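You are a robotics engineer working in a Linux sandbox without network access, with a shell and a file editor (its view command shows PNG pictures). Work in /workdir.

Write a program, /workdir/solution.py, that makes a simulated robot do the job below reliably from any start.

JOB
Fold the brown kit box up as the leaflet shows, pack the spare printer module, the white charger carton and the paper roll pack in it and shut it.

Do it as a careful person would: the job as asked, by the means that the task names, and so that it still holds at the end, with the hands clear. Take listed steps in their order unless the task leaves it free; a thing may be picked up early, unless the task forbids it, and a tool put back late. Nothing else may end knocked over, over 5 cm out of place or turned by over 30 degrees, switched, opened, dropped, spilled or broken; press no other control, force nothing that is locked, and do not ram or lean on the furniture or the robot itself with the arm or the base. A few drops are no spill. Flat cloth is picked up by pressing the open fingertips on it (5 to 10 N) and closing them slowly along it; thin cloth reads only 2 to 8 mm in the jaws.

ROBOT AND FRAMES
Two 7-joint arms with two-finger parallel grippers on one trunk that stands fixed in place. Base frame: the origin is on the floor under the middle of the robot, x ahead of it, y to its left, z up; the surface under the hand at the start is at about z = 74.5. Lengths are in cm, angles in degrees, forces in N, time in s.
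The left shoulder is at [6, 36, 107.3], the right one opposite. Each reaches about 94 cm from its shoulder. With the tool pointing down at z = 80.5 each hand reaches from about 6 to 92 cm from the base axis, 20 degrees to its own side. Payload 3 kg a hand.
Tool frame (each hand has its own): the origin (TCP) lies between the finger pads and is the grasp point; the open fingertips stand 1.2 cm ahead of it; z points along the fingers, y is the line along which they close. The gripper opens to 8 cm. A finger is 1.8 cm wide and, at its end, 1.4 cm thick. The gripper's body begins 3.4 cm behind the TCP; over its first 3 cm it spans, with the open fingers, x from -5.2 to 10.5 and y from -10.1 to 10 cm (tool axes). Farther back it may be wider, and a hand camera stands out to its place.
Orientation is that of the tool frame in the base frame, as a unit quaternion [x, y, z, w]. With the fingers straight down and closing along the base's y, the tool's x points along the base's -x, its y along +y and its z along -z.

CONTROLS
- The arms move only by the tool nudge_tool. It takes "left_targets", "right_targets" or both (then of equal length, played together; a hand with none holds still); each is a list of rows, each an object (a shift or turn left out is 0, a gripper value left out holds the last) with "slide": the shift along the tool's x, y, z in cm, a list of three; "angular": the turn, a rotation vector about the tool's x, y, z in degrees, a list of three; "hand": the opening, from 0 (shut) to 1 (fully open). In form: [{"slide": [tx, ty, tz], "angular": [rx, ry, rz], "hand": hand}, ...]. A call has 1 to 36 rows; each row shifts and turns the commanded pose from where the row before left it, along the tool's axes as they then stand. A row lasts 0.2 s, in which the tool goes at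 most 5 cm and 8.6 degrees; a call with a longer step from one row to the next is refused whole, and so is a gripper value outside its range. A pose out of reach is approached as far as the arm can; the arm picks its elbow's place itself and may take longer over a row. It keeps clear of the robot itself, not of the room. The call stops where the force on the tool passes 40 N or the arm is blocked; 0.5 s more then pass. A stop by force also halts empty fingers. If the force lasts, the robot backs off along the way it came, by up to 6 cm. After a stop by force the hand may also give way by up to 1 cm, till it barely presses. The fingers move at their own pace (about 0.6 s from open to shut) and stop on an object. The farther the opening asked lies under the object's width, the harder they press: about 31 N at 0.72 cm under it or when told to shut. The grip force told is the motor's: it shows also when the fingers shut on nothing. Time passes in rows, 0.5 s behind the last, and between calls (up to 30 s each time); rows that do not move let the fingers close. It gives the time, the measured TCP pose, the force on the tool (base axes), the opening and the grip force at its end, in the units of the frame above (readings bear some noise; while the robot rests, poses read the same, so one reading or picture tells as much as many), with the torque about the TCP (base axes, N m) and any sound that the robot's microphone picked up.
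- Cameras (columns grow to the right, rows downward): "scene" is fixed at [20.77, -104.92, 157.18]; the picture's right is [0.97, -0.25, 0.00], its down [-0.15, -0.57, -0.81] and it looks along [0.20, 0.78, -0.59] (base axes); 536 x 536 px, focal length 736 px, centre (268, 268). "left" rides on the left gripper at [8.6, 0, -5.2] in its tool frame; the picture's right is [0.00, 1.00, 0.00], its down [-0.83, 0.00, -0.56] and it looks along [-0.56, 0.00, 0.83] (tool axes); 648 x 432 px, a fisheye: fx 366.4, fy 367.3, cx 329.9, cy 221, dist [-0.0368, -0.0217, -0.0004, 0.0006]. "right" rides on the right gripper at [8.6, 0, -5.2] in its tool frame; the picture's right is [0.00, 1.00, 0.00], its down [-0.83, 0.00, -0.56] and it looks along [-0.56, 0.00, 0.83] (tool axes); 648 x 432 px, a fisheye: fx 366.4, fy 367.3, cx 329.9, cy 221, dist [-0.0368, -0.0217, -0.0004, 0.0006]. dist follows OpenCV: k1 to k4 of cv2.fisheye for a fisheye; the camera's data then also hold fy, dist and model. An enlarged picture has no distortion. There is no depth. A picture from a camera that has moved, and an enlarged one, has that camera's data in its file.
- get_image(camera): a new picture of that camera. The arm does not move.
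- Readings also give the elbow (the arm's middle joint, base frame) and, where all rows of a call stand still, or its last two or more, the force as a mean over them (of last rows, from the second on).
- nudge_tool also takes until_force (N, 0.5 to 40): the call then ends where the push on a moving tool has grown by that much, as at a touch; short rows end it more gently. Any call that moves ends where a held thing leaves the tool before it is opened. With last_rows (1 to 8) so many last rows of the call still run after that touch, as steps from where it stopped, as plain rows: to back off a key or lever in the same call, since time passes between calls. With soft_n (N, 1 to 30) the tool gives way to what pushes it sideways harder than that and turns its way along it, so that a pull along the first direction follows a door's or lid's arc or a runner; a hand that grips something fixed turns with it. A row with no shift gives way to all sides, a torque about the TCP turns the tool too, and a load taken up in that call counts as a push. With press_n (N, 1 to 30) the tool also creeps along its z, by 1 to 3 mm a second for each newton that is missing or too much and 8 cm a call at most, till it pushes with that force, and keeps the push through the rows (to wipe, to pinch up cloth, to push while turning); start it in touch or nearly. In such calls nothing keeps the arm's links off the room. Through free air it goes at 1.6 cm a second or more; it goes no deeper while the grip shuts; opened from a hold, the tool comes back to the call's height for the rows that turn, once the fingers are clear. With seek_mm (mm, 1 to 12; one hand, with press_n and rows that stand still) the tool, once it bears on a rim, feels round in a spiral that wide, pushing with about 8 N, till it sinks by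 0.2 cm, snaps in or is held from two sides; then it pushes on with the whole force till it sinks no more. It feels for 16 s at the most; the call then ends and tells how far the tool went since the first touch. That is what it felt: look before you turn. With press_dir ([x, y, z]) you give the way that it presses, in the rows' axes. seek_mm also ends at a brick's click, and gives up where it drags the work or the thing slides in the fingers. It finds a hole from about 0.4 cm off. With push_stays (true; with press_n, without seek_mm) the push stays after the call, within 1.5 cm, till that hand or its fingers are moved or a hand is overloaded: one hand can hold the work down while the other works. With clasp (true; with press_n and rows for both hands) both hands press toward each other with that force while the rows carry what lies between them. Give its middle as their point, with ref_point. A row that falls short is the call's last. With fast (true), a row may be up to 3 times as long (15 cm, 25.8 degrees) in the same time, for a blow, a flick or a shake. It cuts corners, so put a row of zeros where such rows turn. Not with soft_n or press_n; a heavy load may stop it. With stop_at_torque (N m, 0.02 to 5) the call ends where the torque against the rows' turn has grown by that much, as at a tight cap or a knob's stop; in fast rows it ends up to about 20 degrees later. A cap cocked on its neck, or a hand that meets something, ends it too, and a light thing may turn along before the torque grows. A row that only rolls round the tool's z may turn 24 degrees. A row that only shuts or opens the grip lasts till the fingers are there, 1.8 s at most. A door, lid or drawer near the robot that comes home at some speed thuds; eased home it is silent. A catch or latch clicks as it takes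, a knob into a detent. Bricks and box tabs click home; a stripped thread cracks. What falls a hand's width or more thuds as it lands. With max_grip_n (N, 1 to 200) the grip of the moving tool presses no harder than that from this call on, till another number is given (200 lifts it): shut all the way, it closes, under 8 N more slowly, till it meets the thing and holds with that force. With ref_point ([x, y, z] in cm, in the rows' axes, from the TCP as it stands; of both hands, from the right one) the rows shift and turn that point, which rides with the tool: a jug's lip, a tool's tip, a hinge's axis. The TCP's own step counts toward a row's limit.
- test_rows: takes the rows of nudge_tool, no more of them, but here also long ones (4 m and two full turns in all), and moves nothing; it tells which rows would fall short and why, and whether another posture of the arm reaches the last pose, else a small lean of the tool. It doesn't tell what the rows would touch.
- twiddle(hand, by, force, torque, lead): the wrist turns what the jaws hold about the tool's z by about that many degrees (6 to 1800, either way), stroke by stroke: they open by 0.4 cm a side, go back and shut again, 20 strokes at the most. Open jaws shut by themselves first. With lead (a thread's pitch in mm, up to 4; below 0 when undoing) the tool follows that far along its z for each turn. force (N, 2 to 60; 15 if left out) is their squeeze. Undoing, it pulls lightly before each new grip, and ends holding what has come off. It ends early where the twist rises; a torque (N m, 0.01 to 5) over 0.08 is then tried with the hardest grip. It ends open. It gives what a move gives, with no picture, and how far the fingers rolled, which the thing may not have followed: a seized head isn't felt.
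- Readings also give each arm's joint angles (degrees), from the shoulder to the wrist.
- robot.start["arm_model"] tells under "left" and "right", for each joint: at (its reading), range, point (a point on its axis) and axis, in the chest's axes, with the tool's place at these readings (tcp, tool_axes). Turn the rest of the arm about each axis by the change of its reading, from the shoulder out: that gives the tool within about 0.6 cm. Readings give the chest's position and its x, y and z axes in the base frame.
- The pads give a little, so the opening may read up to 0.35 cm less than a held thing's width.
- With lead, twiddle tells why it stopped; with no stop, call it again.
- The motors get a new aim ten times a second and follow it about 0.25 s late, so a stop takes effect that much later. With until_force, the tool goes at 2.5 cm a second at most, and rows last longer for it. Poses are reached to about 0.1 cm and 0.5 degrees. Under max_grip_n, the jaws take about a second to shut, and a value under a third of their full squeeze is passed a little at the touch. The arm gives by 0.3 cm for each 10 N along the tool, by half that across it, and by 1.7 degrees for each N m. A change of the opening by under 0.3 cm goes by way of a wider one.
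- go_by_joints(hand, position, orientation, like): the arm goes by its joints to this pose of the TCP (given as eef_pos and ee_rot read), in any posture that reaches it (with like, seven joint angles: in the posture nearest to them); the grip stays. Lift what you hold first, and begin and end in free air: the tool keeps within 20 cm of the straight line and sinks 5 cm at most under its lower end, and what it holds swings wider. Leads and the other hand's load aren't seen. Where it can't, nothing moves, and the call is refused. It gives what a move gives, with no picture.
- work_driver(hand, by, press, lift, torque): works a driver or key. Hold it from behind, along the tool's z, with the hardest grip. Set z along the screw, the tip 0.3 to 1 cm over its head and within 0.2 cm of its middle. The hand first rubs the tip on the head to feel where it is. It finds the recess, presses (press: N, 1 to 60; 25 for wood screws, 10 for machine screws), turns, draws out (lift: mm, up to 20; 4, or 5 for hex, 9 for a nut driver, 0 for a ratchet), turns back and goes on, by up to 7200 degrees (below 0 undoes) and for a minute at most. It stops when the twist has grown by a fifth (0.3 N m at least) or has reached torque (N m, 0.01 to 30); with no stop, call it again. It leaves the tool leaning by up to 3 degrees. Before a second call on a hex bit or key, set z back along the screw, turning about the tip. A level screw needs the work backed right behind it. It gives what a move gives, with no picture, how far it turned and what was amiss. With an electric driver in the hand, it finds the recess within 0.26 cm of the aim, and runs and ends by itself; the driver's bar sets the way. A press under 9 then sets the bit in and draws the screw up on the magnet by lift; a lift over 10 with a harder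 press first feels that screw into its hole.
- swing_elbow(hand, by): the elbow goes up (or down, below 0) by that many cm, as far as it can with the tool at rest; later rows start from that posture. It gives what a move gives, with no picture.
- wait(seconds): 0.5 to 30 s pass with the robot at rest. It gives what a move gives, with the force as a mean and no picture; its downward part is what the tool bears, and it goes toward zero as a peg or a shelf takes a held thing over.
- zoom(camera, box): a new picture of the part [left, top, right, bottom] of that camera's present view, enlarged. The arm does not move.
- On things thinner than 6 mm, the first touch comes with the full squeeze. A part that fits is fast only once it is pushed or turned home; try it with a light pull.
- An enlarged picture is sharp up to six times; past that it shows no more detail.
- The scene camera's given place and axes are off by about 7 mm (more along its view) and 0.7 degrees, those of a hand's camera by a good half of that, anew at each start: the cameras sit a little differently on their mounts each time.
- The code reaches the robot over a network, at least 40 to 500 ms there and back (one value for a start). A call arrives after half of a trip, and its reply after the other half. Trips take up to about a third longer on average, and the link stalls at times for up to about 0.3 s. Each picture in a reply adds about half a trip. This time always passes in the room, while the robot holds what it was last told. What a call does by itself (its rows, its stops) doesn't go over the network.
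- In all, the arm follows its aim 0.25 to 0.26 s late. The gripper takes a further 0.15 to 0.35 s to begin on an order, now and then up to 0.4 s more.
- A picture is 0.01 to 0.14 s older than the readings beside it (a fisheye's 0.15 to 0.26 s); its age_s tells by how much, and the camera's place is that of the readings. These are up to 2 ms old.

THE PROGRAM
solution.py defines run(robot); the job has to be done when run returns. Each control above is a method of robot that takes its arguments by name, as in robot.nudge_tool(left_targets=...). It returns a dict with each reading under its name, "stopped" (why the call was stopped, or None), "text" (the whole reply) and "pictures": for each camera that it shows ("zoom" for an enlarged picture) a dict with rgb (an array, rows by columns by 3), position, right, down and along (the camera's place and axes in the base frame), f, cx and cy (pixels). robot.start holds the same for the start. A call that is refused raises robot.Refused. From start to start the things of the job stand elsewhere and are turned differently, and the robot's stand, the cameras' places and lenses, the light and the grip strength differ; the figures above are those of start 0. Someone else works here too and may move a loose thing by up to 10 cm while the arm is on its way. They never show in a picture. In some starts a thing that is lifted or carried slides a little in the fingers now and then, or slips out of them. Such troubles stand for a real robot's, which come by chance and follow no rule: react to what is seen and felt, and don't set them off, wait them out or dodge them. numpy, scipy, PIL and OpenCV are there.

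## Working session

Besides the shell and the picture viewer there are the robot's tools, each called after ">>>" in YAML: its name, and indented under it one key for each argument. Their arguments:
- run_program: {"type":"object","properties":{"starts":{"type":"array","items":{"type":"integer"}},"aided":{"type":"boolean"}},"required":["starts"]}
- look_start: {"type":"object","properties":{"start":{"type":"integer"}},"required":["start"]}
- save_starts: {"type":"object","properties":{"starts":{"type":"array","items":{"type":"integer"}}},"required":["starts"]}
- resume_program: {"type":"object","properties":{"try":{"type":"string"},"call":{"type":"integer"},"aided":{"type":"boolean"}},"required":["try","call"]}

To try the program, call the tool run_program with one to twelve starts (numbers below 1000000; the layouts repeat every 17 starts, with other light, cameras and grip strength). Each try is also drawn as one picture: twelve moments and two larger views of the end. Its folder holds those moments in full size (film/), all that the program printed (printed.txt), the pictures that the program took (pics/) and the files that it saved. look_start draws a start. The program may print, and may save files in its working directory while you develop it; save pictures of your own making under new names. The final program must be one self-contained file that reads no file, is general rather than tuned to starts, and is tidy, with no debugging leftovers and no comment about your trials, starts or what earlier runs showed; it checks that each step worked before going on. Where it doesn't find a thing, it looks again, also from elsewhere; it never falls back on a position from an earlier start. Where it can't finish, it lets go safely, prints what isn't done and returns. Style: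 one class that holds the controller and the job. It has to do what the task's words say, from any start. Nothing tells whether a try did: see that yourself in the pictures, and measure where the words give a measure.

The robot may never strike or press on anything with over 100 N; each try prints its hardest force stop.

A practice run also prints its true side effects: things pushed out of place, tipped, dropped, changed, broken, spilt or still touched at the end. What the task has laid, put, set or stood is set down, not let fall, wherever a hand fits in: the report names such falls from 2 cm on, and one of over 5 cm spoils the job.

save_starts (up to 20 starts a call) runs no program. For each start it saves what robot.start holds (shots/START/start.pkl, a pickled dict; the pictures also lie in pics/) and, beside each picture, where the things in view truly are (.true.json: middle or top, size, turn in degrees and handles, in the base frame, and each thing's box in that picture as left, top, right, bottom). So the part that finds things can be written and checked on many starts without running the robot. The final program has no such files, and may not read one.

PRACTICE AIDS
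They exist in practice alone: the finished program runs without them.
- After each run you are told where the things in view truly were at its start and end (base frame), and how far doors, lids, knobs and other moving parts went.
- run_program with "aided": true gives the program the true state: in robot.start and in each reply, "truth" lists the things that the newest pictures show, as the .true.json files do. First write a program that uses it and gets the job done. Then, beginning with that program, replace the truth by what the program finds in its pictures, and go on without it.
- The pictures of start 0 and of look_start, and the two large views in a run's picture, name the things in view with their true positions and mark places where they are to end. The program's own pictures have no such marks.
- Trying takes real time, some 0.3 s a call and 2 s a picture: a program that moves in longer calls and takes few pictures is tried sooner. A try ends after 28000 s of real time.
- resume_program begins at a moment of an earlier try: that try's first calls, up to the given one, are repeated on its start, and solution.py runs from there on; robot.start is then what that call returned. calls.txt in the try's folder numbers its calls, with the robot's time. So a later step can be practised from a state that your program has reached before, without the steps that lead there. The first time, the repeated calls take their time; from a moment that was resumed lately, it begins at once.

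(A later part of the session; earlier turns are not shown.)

```bash
cd /workdir && ls && cat base.py
```

```text
base.py
exp_ears.py
exp_sides.py
kin.py
last.sh
main.py
ortho.py
pics
runs
shots
solution.py
start0
import numpy as np, json, cv2
from scipy.spatial.transform import Rotation as Rot
np.set_printoptions(suppress=True,linewidth=200)
DOWN=np.array([0,0,-1.])
def unit(v):
    v=np.asarray(v,float); return v/np.linalg.norm(v)
def frame(z,x):
    z=unit(z); x=np.asarray(x,float); x=unit(x-z*(x@z)); return np.column_stack([x,np.cross(z,x),z])
def rot(axis,deg): return Rot.from_rotvec(unit(axis)*deg,degrees=True).as_matrix()
def cs(a): return np.cos(np.radians(a)),np.sin(np.radians(a))
HANDS=('left','right')
class Halt(Exception): pass
class Ctl:
    def __init__(s,robot):
        s.robot=robot; s.r=robot.start; s.cmd={h:s.pose(h) for h in HANDS}; s.find(); s.n=0
    def pose(s,h):
        return np.array(s.r[h+'_eef_pos'],float), Rot.from_quat(s.r[h+'_ee_rot']).as_matrix()
    def force(s,h): return np.array(s.r.get(h+'_mean force',s.r[h+'_force']),float)
    def rows(s,p,R,way,step=4.0,turn=8.0):
        out=[]
        for w in way:
            q,Q=np.array(w[0],float),w[1]
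            rv=Rot.from_matrix(R.T@Q).as_rotvec(degrees=True)
            n=max(1,int(np.ceil(max(np.linalg.norm(q-p)/step,np.linalg.norm(rv)/turn))))
            for i in range(n):
                row={'slide':list(R.T@(q-p)/(n-i)),'angular':list(rv/n)}
                if len(w)>2 and w[2] is not None: row['hand']=w[2]
                p=p+(q-p)/(n-i); R=R@Rot.from_rotvec(rv/n,degrees=True).as_matrix()
                out.append((row,p,R))
        return out
    def move(s,step=4.0,turn=8.0,left=None,right=None,rest=0,**kw):
        rows={h:s.rows(*s.cmd[h],w,step,turn) for h,w in (('left',left),('right',right)) if w}
        n=max(len(v) for v in rows.values())+rest
        for v in rows.values(): v+=[({},*v[-1][1:])]*(n-len(v))
        for i in range(0,n,36):
            s.r=s.robot.nudge_tool(**{h+'_targets':[x[0] for x in v[i:i+36]] for h,v in rows.items()},**kw); s.n+=1
            s.note()
            for h,v in rows.items():
                p,R=s.pose(h)
                short=f'{h} hand out of reach' in s.r['text']
                if short or s.r['stopped'] and 'until_force' not in kw: s.cmd[h]=(p,R)
                elif s.r['stopped']:
                    pts=[s.cmd[h]]+[x[1:] for x in v[i:i+36]]
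                    best=None
                    for (a,A),(b,Bm) in zip(pts,pts[1:]):
                        t=np.clip((p-a)@(b-a)/max((b-a)@(b-a),1e-9),0,1); q=a+t*(b-a)
                        if best is None or np.linalg.norm(q-p)<best[0]: best=(np.linalg.norm(q-p),q,A@Rot.from_rotvec(t*Rot.from_matrix(A.T@Bm).as_rotvec()).as_matrix())
                    s.cmd[h]=best[1:]
                else: s.cmd[h]=v[min(n,i+36)-1][1:]
                if 'press_n' in kw:
                    q,Q=s.cmd[h]; d=Q@unit(kw.get('press_dir',[0,0,1]))
                    s.cmd[h]=(q+d*((p-q)@d+kw['press_n']*.025),Q)
            if s.r['stopped'] and 'until_force' not in kw: print('STOP',s.r['stopped']); s.log(); raise Halt
            if 'out of reach' in s.r['text'] and max(np.linalg.norm(s.pose(h)[0]-v[min(n,i+36)-1][1]) for h,v in rows.items())>.6: s.log(); raise Halt
            if s.r['stopped']: break
        return s.r
    def note(s):
        t=s.r['text']; open('texts.txt','a').write(f'--- {s.n}\n{t}\n')
        for l in t.split('\n'):
            if 'out of reach' in l or 'sound' in l or 'heard' in l or 'click' in l: print('  !!',s.n,l[:200])
    def still(s,h,n=3,**kw): return s.move(**{h:[s.cmd[h]]},rest=n-1,**kw)
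    def by(s,h,d,**kw):
        p,R=s.cmd[h]; return s.move(**{h:[(p+s.B@d,R)]},**kw)
    def hold(s,h,n=15):
        s.by(h,[0,0,-4],step=.4,until_force=3)
        s.still(h,6,press_n=n,push_stays=True,press_dir=list(s.cmd[h][1].T@DOWN))
    def cam_pose(s,pos,at,down):
        along=unit(np.array(at)-pos); d=np.array(down,float); d=unit(d-along*(d@along))
        C=np.column_stack([np.cross(d,along),d,along])
        T=np.column_stack([[0,1,0],[-.8272,0,-.562],[-.562,0,.8272]])
        R=Rot.from_matrix(C@T.T).as_matrix()
        return np.array(pos)-R@[8.6,0,-5.2],R
    def find(s):
        t=[t for t in s.r['truth'] if t['name']=='brown kit box'][0]
        a=np.radians(t['yaw']-180); s.B=Rot.from_euler('z',a).as_matrix(); s.o=np.array([*t['centre'][:2],74.5])
    def P(s,x,y,z): return s.o+s.B@[x,y,z]
    def F(s,z,x): return s.B@frame(z,x)
    def pic(s,*cams):
        for c in cams: s.robot.get_image(camera=c); s.n+=1
    def log(s,tag='',hands=HANDS):
        r=s.r; o=[f"#{s.n} {r['time']:.0f}",tag]
        for h in hands:
            p,R=s.pose(h); o.append(f"{h[0]}{np.round(s.B.T@(p-s.o),2)} F{np.round(s.B.T@s.force(h),1)}")
            e=np.linalg.norm(p-s.cmd[h][0]); ea=Rot.from_matrix(R.T@s.cmd[h][1]).magnitude()*57.3
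            if e>.6 or ea>3: o.append(f'ERR{e:.1f},{ea:.0f}')
        for t in sorted(r.get('truth',[]),key=lambda t:t['name']):
            if 'now' in t and abs(t['now'])>.5: o.append(f"{''.join(w[0] for w in t['name'][14:].split())}={t['now']:.0f}")
            if t['name']=='brown kit box': o.append(f"box{np.round(s.B.T@(t['centre']-s.o),1)} {t['yaw']:.0f} t{t['tilt']}")
        print(*o, 'stop' if r['stopped'] else '')
UP=-DOWN; X=np.array([1.,0,0]); Y=np.array([0,1.,0])
class Job(Ctl):
    def put(s,R,pt,w): return (s.P(*(np.array(w,float)-R@pt)),s.B@R)
    def loc(s,h,pt=(0,0,0),meas=False):
        p,R=s.pose(h) if meas else s.cmd[h]
        return s.B.T@(p+R@np.array(pt,float)-s.o)
    def ori(s,h): return s.B.T@s.cmd[h][1]
    def turn_way(s,h,R):
        """intermediate orientations so that the wrist turns the way its range allows"""
        lo=70 if h=='right' else -45
        az=lambda M:(np.degrees(np.arctan2(M[1,0],M[0,0]))-lo)%360+lo
        a,b=az(s.cmd[h][1]),az(R)
        if abs(a-b)<120: return []
        return [frame(DOWN,[*cs((a+b)/2),0])]
    def fly(s,z=16,**goals):
        way={}
        for h,g in goals.items():
            p,R=s.cmd[h]; top=max(74.5+z,p[2],g[0][2]); a=np.array([*p[:2],max(p[2],74.5+z)]); b=np.array([*g[0][:2],max(g[0][2],74.5+z)])
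            way[h]=[(a,R)]+[((a+b)/2,M) for M in s.turn_way(h,g[1])]+[(b,g[1],*g[2:]),(g[0]+UP*.7,g[1])]
        s.move(**way,rest=1)
        for h in goals: s.cmd[h]=s.pose(h)
        s.move(**{h:[g] for h,g in goals.items()},step=.5)
    def press(s,h,d,n): return dict(press_n=n,press_dir=list(s.cmd[h][1].T@s.B@d))
    def pin(s,h,x,y,R,opening=.6,n=22):
        low=np.array([.9*np.sign(R[:,0]@DOWN),0,1.2]); s.fly(**{h:(*s.put(R,low,[x,y,1.2]),opening)})
        s.hold(h,n)
    def unpin(s,h,up=3):
        try: s.by(h,[0,0,.9],step=.3)
        except Halt: pass
        s.cmd[h]=s.pose(h); s.by(h,[0,0,up])
    def peel(s,h,H,u,L,side=1,gap=2.0,N=5,top=36,tilt=25):
        H=np.array(H,float); u=np.array(u,float); R0=frame(DOWN,u); v=R0[:,1]*side
        a=1.4+gap/2; A=np.array([-.9,a*side,1.2]); B=np.array([-.9,-a*side,1.2])
        psi=np.degrees(.26/(2*a)); rho=np.degrees(.6/(2*a))
        def ori(roll,yaw,tl=0): return rot(np.cross(UP,u),tl)@rot(np.cross(u,v),yaw)@rot(np.cross(v,UP),roll)@R0
        R=ori(0,psi); W=H+u*(L+.5)+v*a; W[2]=.7
        s.fly(**{h:(*s.put(R,A,W),gap/8)})
        low=lambda:min(s.loc(h,np.array([x,y,1.24]),True)[2] for x in (-.9,.9) for y in (-a,a))
        s.by(h,[0,0,.32-low()],step=.2,rest=1)
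        for i in range(4):
            s.by(h,[0,0,.14-low()],step=.12,rest=1); z0=low()
            s.by(h,-u*1.4,step=.15,until_force=2.5); s.log(f'edge {z0:.2f} {low():.2f}',[h])
            if low()<.19 and s.r['stopped']: break
            s.by(h,u*((W-s.loc(h,A))@u),step=.3)
        s.still(h,2,**s.press(h,-u,N)); s.log('press',[h])
        a0=s.loc(h,A); b0=s.loc(h,B); way=[]
        for roll,yaw,extra in ((.35,1,.01),(.7,1,.03),(1,1,.05),(1,.4,.08),(1,0,.12),(1,-.4,.08),(1,-1,.05)):
            R=ori(roll*rho,yaw*psi); lead=min((R@A)@u,(R@B)@u)
            way.append(s.put(R,B,b0+u*((a0-b0)@u-extra*5/L-lead+(R@B)@u)))
        s.move(**{h:way},**s.press(h,-u,N)); s.log(f'walk',[h]); print('   B',s.loc(h,B,True).round(2))
        C=B+[0,0,-.5]; c0=s.loc(h,C); t0=np.degrees(.6/L); way=[]
        for t in np.linspace(t0,top,10)[1:]:
            f=(t-t0)/(top-t0); R=ori(rho*max(0,1-1.5*f),-psi*min(1,3-3*f),tilt*f)
            way.append(s.put(R,C,c0+L*(u*(cs(t)[0]-cs(t0)[0])+UP*(cs(t)[1]-cs(t0)[1]))))
        s.move(**{h:way},rest=1,**s.press(h,-u,N)); s.log('lift',[h])
    def arc(s,h,H,u,r,angles,tilt,hold=0):
        H=np.array(H,float); u=np.array(u,float); E=np.array([-.9,0,1.2]); way=[]
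        for i,t in enumerate(angles):
            c,n=cs(t); tl=np.interp(i,[0,max(1,len(angles)-1)],np.broadcast_to(tilt,2)); rr=np.interp(i,[0,max(1,len(angles)-1)],np.broadcast_to(r,2))
            way.append(s.put(rot(np.cross(UP,u),tl)@frame(DOWN,u),E,H+rr*(c*u+n*UP)+.14*(n*u-c*UP)))
        s.move(**{h:way},rest=1+int(hold*5),step=1.5)

def run(robot):
    c=Job(robot)
    try: main(c)
    except Halt: print('HALT')
```

```bash
cd /workdir && cat exp_sides.py && echo ------- && cat exp_ears.py && echo ------- && cat main.py && cat last.sh && ls runs
```

```text
def side(c,w,h,sx,lean):
    u=X*sx; dy=5.5 if w=='left' else -5.5; H=[9.66*sx,dy,.14]; RH=rot(np.cross(UP,-u),lean)@frame(DOWN,-u)
    c.fly(**{w:c.put(frame(DOWN,u),[0,0,0],[17*sx,dy*2,12]),h:c.put(RH,[0,0,0],[-6*sx,-dy,12])})
    c.pin(h,-5*sx,-dy*.8,RH,n=25); c.log('pin')
    c.peel(w,H,u,5.05,tilt=0,N=6)
    c.arc(w,H,u,(4.6,4.2),np.linspace(42,142,15),(5,28),hold=4); c.log('arc')
    c.arc(w,H,u,(4.2,4.6),np.linspace(135,70,5),(28,15)); c.log('back')
    c.by(w,[2*sx,dy,8]); c.unpin(h,10); c.log('free')
def main(c):
    side(c,'left','right',-1,15)
    c.find()
    R=frame(DOWN,Y)
    c.move(right=[(np.array([48,-40,95.]),c.cmd['right'][1])])
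    c.fly(left=(*c.put(R,[0,0,0],[-9.8,0,3.5]),.4))
    c.move(left=[(*c.cmd['left'],0)],rest=3); c.log('pinch')
    p,R=c.cmd['left']
    c.move(left=[(p+[0,-6,0],rot(UP,-2)@R)],step=1.5,turn=3,rest=1); c.log('moved')
    c.move(left=[(*c.cmd['left'],.4)],rest=3); c.by('left',[0,0,10]); c.find(); c.log('free')
    side(c,'right','left',1,0)
    c.pic('scene')
-------
def ear(c,h,sx,sy,top=158):
    H=np.array([9.85*sx,7.55*sy,1.3])
    def at(a,off=0,r=4.0):
        d=np.array([-sx*cs(a)[1],sy*cs(a)[0],0]); n=np.array([sx*cs(a)[0],sy*cs(a)[1],0])
        R=rot(np.cross(UP,n),np.interp(a,[30,90],[12,0]))@frame(DOWN,n)
        return c.put(R,[-.9,0,1.2],H+r*d+n*(.14+off))
    c.fly(z=10,**{h:(*at(0,2),0)})
    c.move(**{h:[at(a) for a in np.linspace(0,top,12)]},step=1.2,rest=15); c.log('ear',[h])
    c.move(**{h:[at(a) for a in (140,120,100,80,65)]},step=1.5); c.log('back',[h])
def main(c):
    c.unpin('left',10)
    c.move(left=[c.put(frame(DOWN,-X),[0,0,0],[-8,18,14])])
    c.pin('right',0,-17,frame(DOWN,-Y),1,14); c.log('pin')
    ear(c,'left',-1,1); ear(c,'left',1,1)
    c.by('left',[0,0,8]); c.log('ears')
    c.pic('scene','left')
    c.unpin('right',8)
    c.pin('right',2.5,-10.,rot(-X,.5)@frame(DOWN,-X),1,20); c.log('pin')
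    c.peel('left',[0,7.88,.14],Y,10.77,tilt=0,N=5,top=30)
-------
def main(c):
    w='left'; u=-X; H=[-9.66,5.5,.14]
    c.arc(w,H,u,(4.6,4.2),np.linspace(42,135,14),(5,28)); c.log('arc',[w])
    for a in (146,154,162,170):
        c.arc(w,H,u,4.2,[a-4,a],28,hold=4); c.log(f'arc{a}',[w])
        c.arc(w,H,u,4.2,np.linspace(135,75,4),(28,20)); c.log('back',[w])
        c.arc(w,H,u,4.2,np.linspace(90,135,4),(20,28))
#!/bin/bash
d=$(ls -d /workdir/runs/* | tail -1); echo $d; cat $d/printed.txt
002_start0
003_start0
004_start0
005_start0
006_start0
007_start0
008_start0
009_start0
010_start0
011_start0
012_start0
013_start0
014_start0
015_start0
016_start0
017_start0
018_start0
019_start0
020_start0
021_start0
022_start0
023_start0
024_start0
025_start0
026_start0
027_start0
028_start0
029_start0
```

View /workdir/start0/pics/000_scene.png

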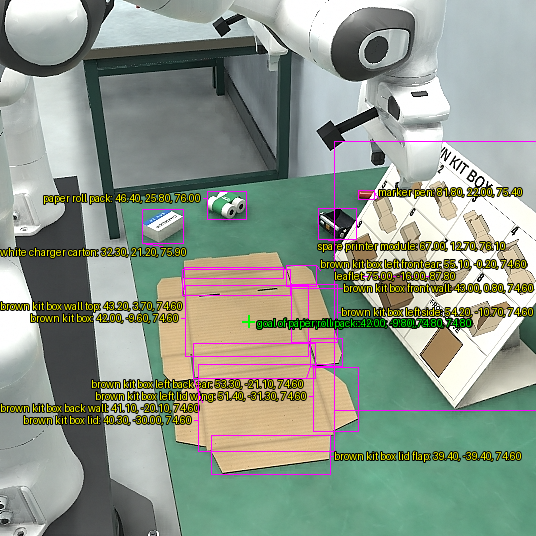

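```bash
cd /workdir && ls pics shots/0 shots/0/pics runs/028_start0 runs/028_start0/film runs/002_start0/pics && cat runs/028_start0/printed.txt && cat shots/0/pics/000_scene.true.json | head -150
```

```text
pics:
leaf.png
o1.png
o2.png
scenes0.png
scenes1.png
v.png

runs/002_start0/pics:
000_left.json
000_left.png
000_right.json
000_right.png
000_scene.json
000_scene.png
001_zoom.json
001_zoom.png
002_zoom.json
002_zoom.png
003_zoom.json
003_zoom.png
004_zoom.json
004_zoom.png
005_zoom.json
005_zoom.png

runs/028_start0:
calls.txt
film
film.png
pics
printed.txt
solution.py
texts.txt

runs/028_start0/film:
00_163s.png
01_163s.png
02_172s.png
03_172s.png
04_172s.png
05_182s.png
06_182s.png
07_183s.png
08_183s.png
09_183s.png
10_183s.png
11_183s.png

shots/0:
pics
start.pkl

shots/0/pics:
000_left.json
000_left.png
000_left.true.json
000_right.json
000_right.png
000_right.true.json
000_scene.json
000_scene.png
000_scene.true.json
#1 175 (50, 32, 4, 15) l[-0.03 13.2   9.65] F[0.  2.1 0.4] box[0.  0.  0.1] 173 t0 fw=57 iw=7 lbe=-2 lfe=89 ls=75 rbe=-1 rs=74 wt=11 
#2 177 (80, 48, 3.5, 15) l[-0.04  7.62  9.81] F[-0.   0.9  0.9] box[0.  0.  0.1] 173 t0 fw=94 iw=6 lbe=-2 lfe=106 ls=75 rbe=-1 rs=74 wt=10 
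#3 178 (88, 75, 3.5, 15) l[-0.01  5.43  8.38] F[ 0.8 -0.4  7.4] box[0.  0.  0.1] 173 t0 fw=100 iw=13 lbe=-2 lfe=129 ls=71 rbe=-1 rs=72 wt=34 
#4 181 rest l[ 0.13 15.32  7.93] F[ 0.  -0.1 -0.2] box[0.  0.  0.1] 173 t0 fw=50 iw=1 lbe=-2 lfe=89 ls=70 rbe=-1 rs=72 wt=14 
#5 182  l[ 0.15 17.32 12.83] F[-0.1 -0.1 -0.2] r[ 2.57 -9.99  1.5 ] F[-1.3 -3.2 19.2] box[0.  0.  0.1] 173 t0 fw=50 iw=1 lbe=-2 lfe=89 ls=70 rbe=-1 rs=72 wt=14 
{"time_s": 0.0, "things": [{"name": "brown kit box", "centre": [42.0, -9.6, 74.6], "size": [19.3, 15.8, 0.3], "yaw": 175.0, "tilt": 0, "foot_top_z": [74.5, 74.8], "box": [185, 285, 308, 356]}, {"name": "spare printer module", "centre": [67.0, 12.7, 76.1], "size": [7.1, 5.6, 3.2], "yaw": 109.0, "tilt": 0, "foot_top_z": [74.5, 77.7], "box": [318, 208, 356, 239]}, {"name": "brown kit box inside", "top": [42.0, -9.8, 74.8], "size": [16.6, 12.1], "yaw": 175.0}, {"name": "white charger carton", "centre": [32.3, 21.2, 75.9], "size": [7.0, 4.5, 2.8], "yaw": -143.0, "tilt": 0, "foot_top_z": [74.5, 77.3], "box": [142, 209, 183, 243]}, {"name": "paper roll pack", "centre": [46.4, 25.8, 76.0], "size": [5.7, 6.0, 3.0], "yaw": 125.0, "tilt": 0, "foot_top_z": [74.5, 77.5], "box": [207, 191, 246, 219]}, {"name": "leaflet", "centre": [75.0, -16.0, 87.8], "size": [42.0, 19.3, 26.5], "yaw": -83.0, "tilt": 0, "foot_top_z": [74.5, 101.0], "box": [334, 141, 536, 410]}, {"name": "brown kit box left back ear", "centre": [53.3, -21.1, 74.6], "handles": [[52.1, -23.2, 74.6]], "moves": "turns", "axis": [-1.0, 0.09, 0.0], "pivot": [53.6, -18.2, 74.6], "now": 0.0, "shut_open": [90.0, 0.0], "box": [310, 338, 342, 366]}, {"name": "brown kit box left side", "centre": [54.2, -10.7, 74.6], "moves": "turns", "axis": [-0.09, -1.0, 0.0], "pivot": [51.7, -10.5, 74.6], "now": 0.0, "shut_open":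 [90.0, 0.0], "box": [291, 284, 337, 342]}, {"name": "brown kit box left lid wing", "centre": [51.4, -31.3, 74.6], "handles": [[52.8, -32.6, 74.6]], "moves": "turns", "axis": [-0.09, -1.0, 0.0], "pivot": [49.4, -30.8, 74.6], "now": 0.0, "shut_open": [90.0, 0.0], "box": [313, 367, 358, 431]}, {"name": "brown kit box back wall", "centre": [41.1, -20.1, 74.6], "moves": "turns", "axis": [-1.0, 0.09, 0.0], "pivot": [41.4, -17.5, 74.6], "now": -0.0, "shut_open": [90.0, 0.0], "box": [193, 343, 315, 378]}, {"name": "brown kit box left front ear", "centre": [55.1, -0.2, 74.6], "handles": [[54.3, 2.1, 74.6]], "moves": "turns", "axis": [1.0, -0.09, 0.0], "pivot": [54.9, -3.2, 74.6], "now": -0.0, "shut_open": [90.0, 0.0], "box": [286, 265, 316, 286]}, {"name": "marker pen", "centre": [81.8, 22.0, 75.4], "size": [13.5, 2.0, 1.8], "yaw": 160.0, "tilt": 0, "foot_top_z": [74.5, 76.3], "box": [358, 190, 374, 199]}, {"name": "brown kit box lid", "centre": [40.3, -30.0, 74.6], "moves": "turns", "axis": [-1.0, 0.09, 0.0], "pivot": [40.9, -22.6, 74.6], "now": 0.0, "shut_open": [90.0, 0.0], "box": [198, 364, 334, 451]}, {"name": "brown kit box front wall", "centre": [43.0, 0.8, 74.6], "moves": "turns", "axis": [1.0, -0.09, 0.0], "pivot": [42.7, -1.8, 74.6], "now": -0.0, "shut_open": [90.0, 0.0], "box": [182, 269, 290, 295]}, {"name": "brown kit box lid flap", "centre": [39.4, -39.4, 74.6], "handles": [[39.3, -40.8, 74.6]], "moves": "turns", "axis": [-1.0, 0.09, 0.0], "pivot": [39.6, -37.3, 74.6], "now": 0.0, "shut_open": [90.0, 0.0], "box": [211, 435, 330, 474]}, {"name": "brown kit box wall top", "centre": [43.2, 3.7, 74.6], "moves": "turns", "axis": [1.0, -0.09, 0.0], "pivot": [43.2, 3.3, 74.6], "now": -0.0, "shut_open": [90.0, 0.0], "box": [184, 267, 283, 278]}]}
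```

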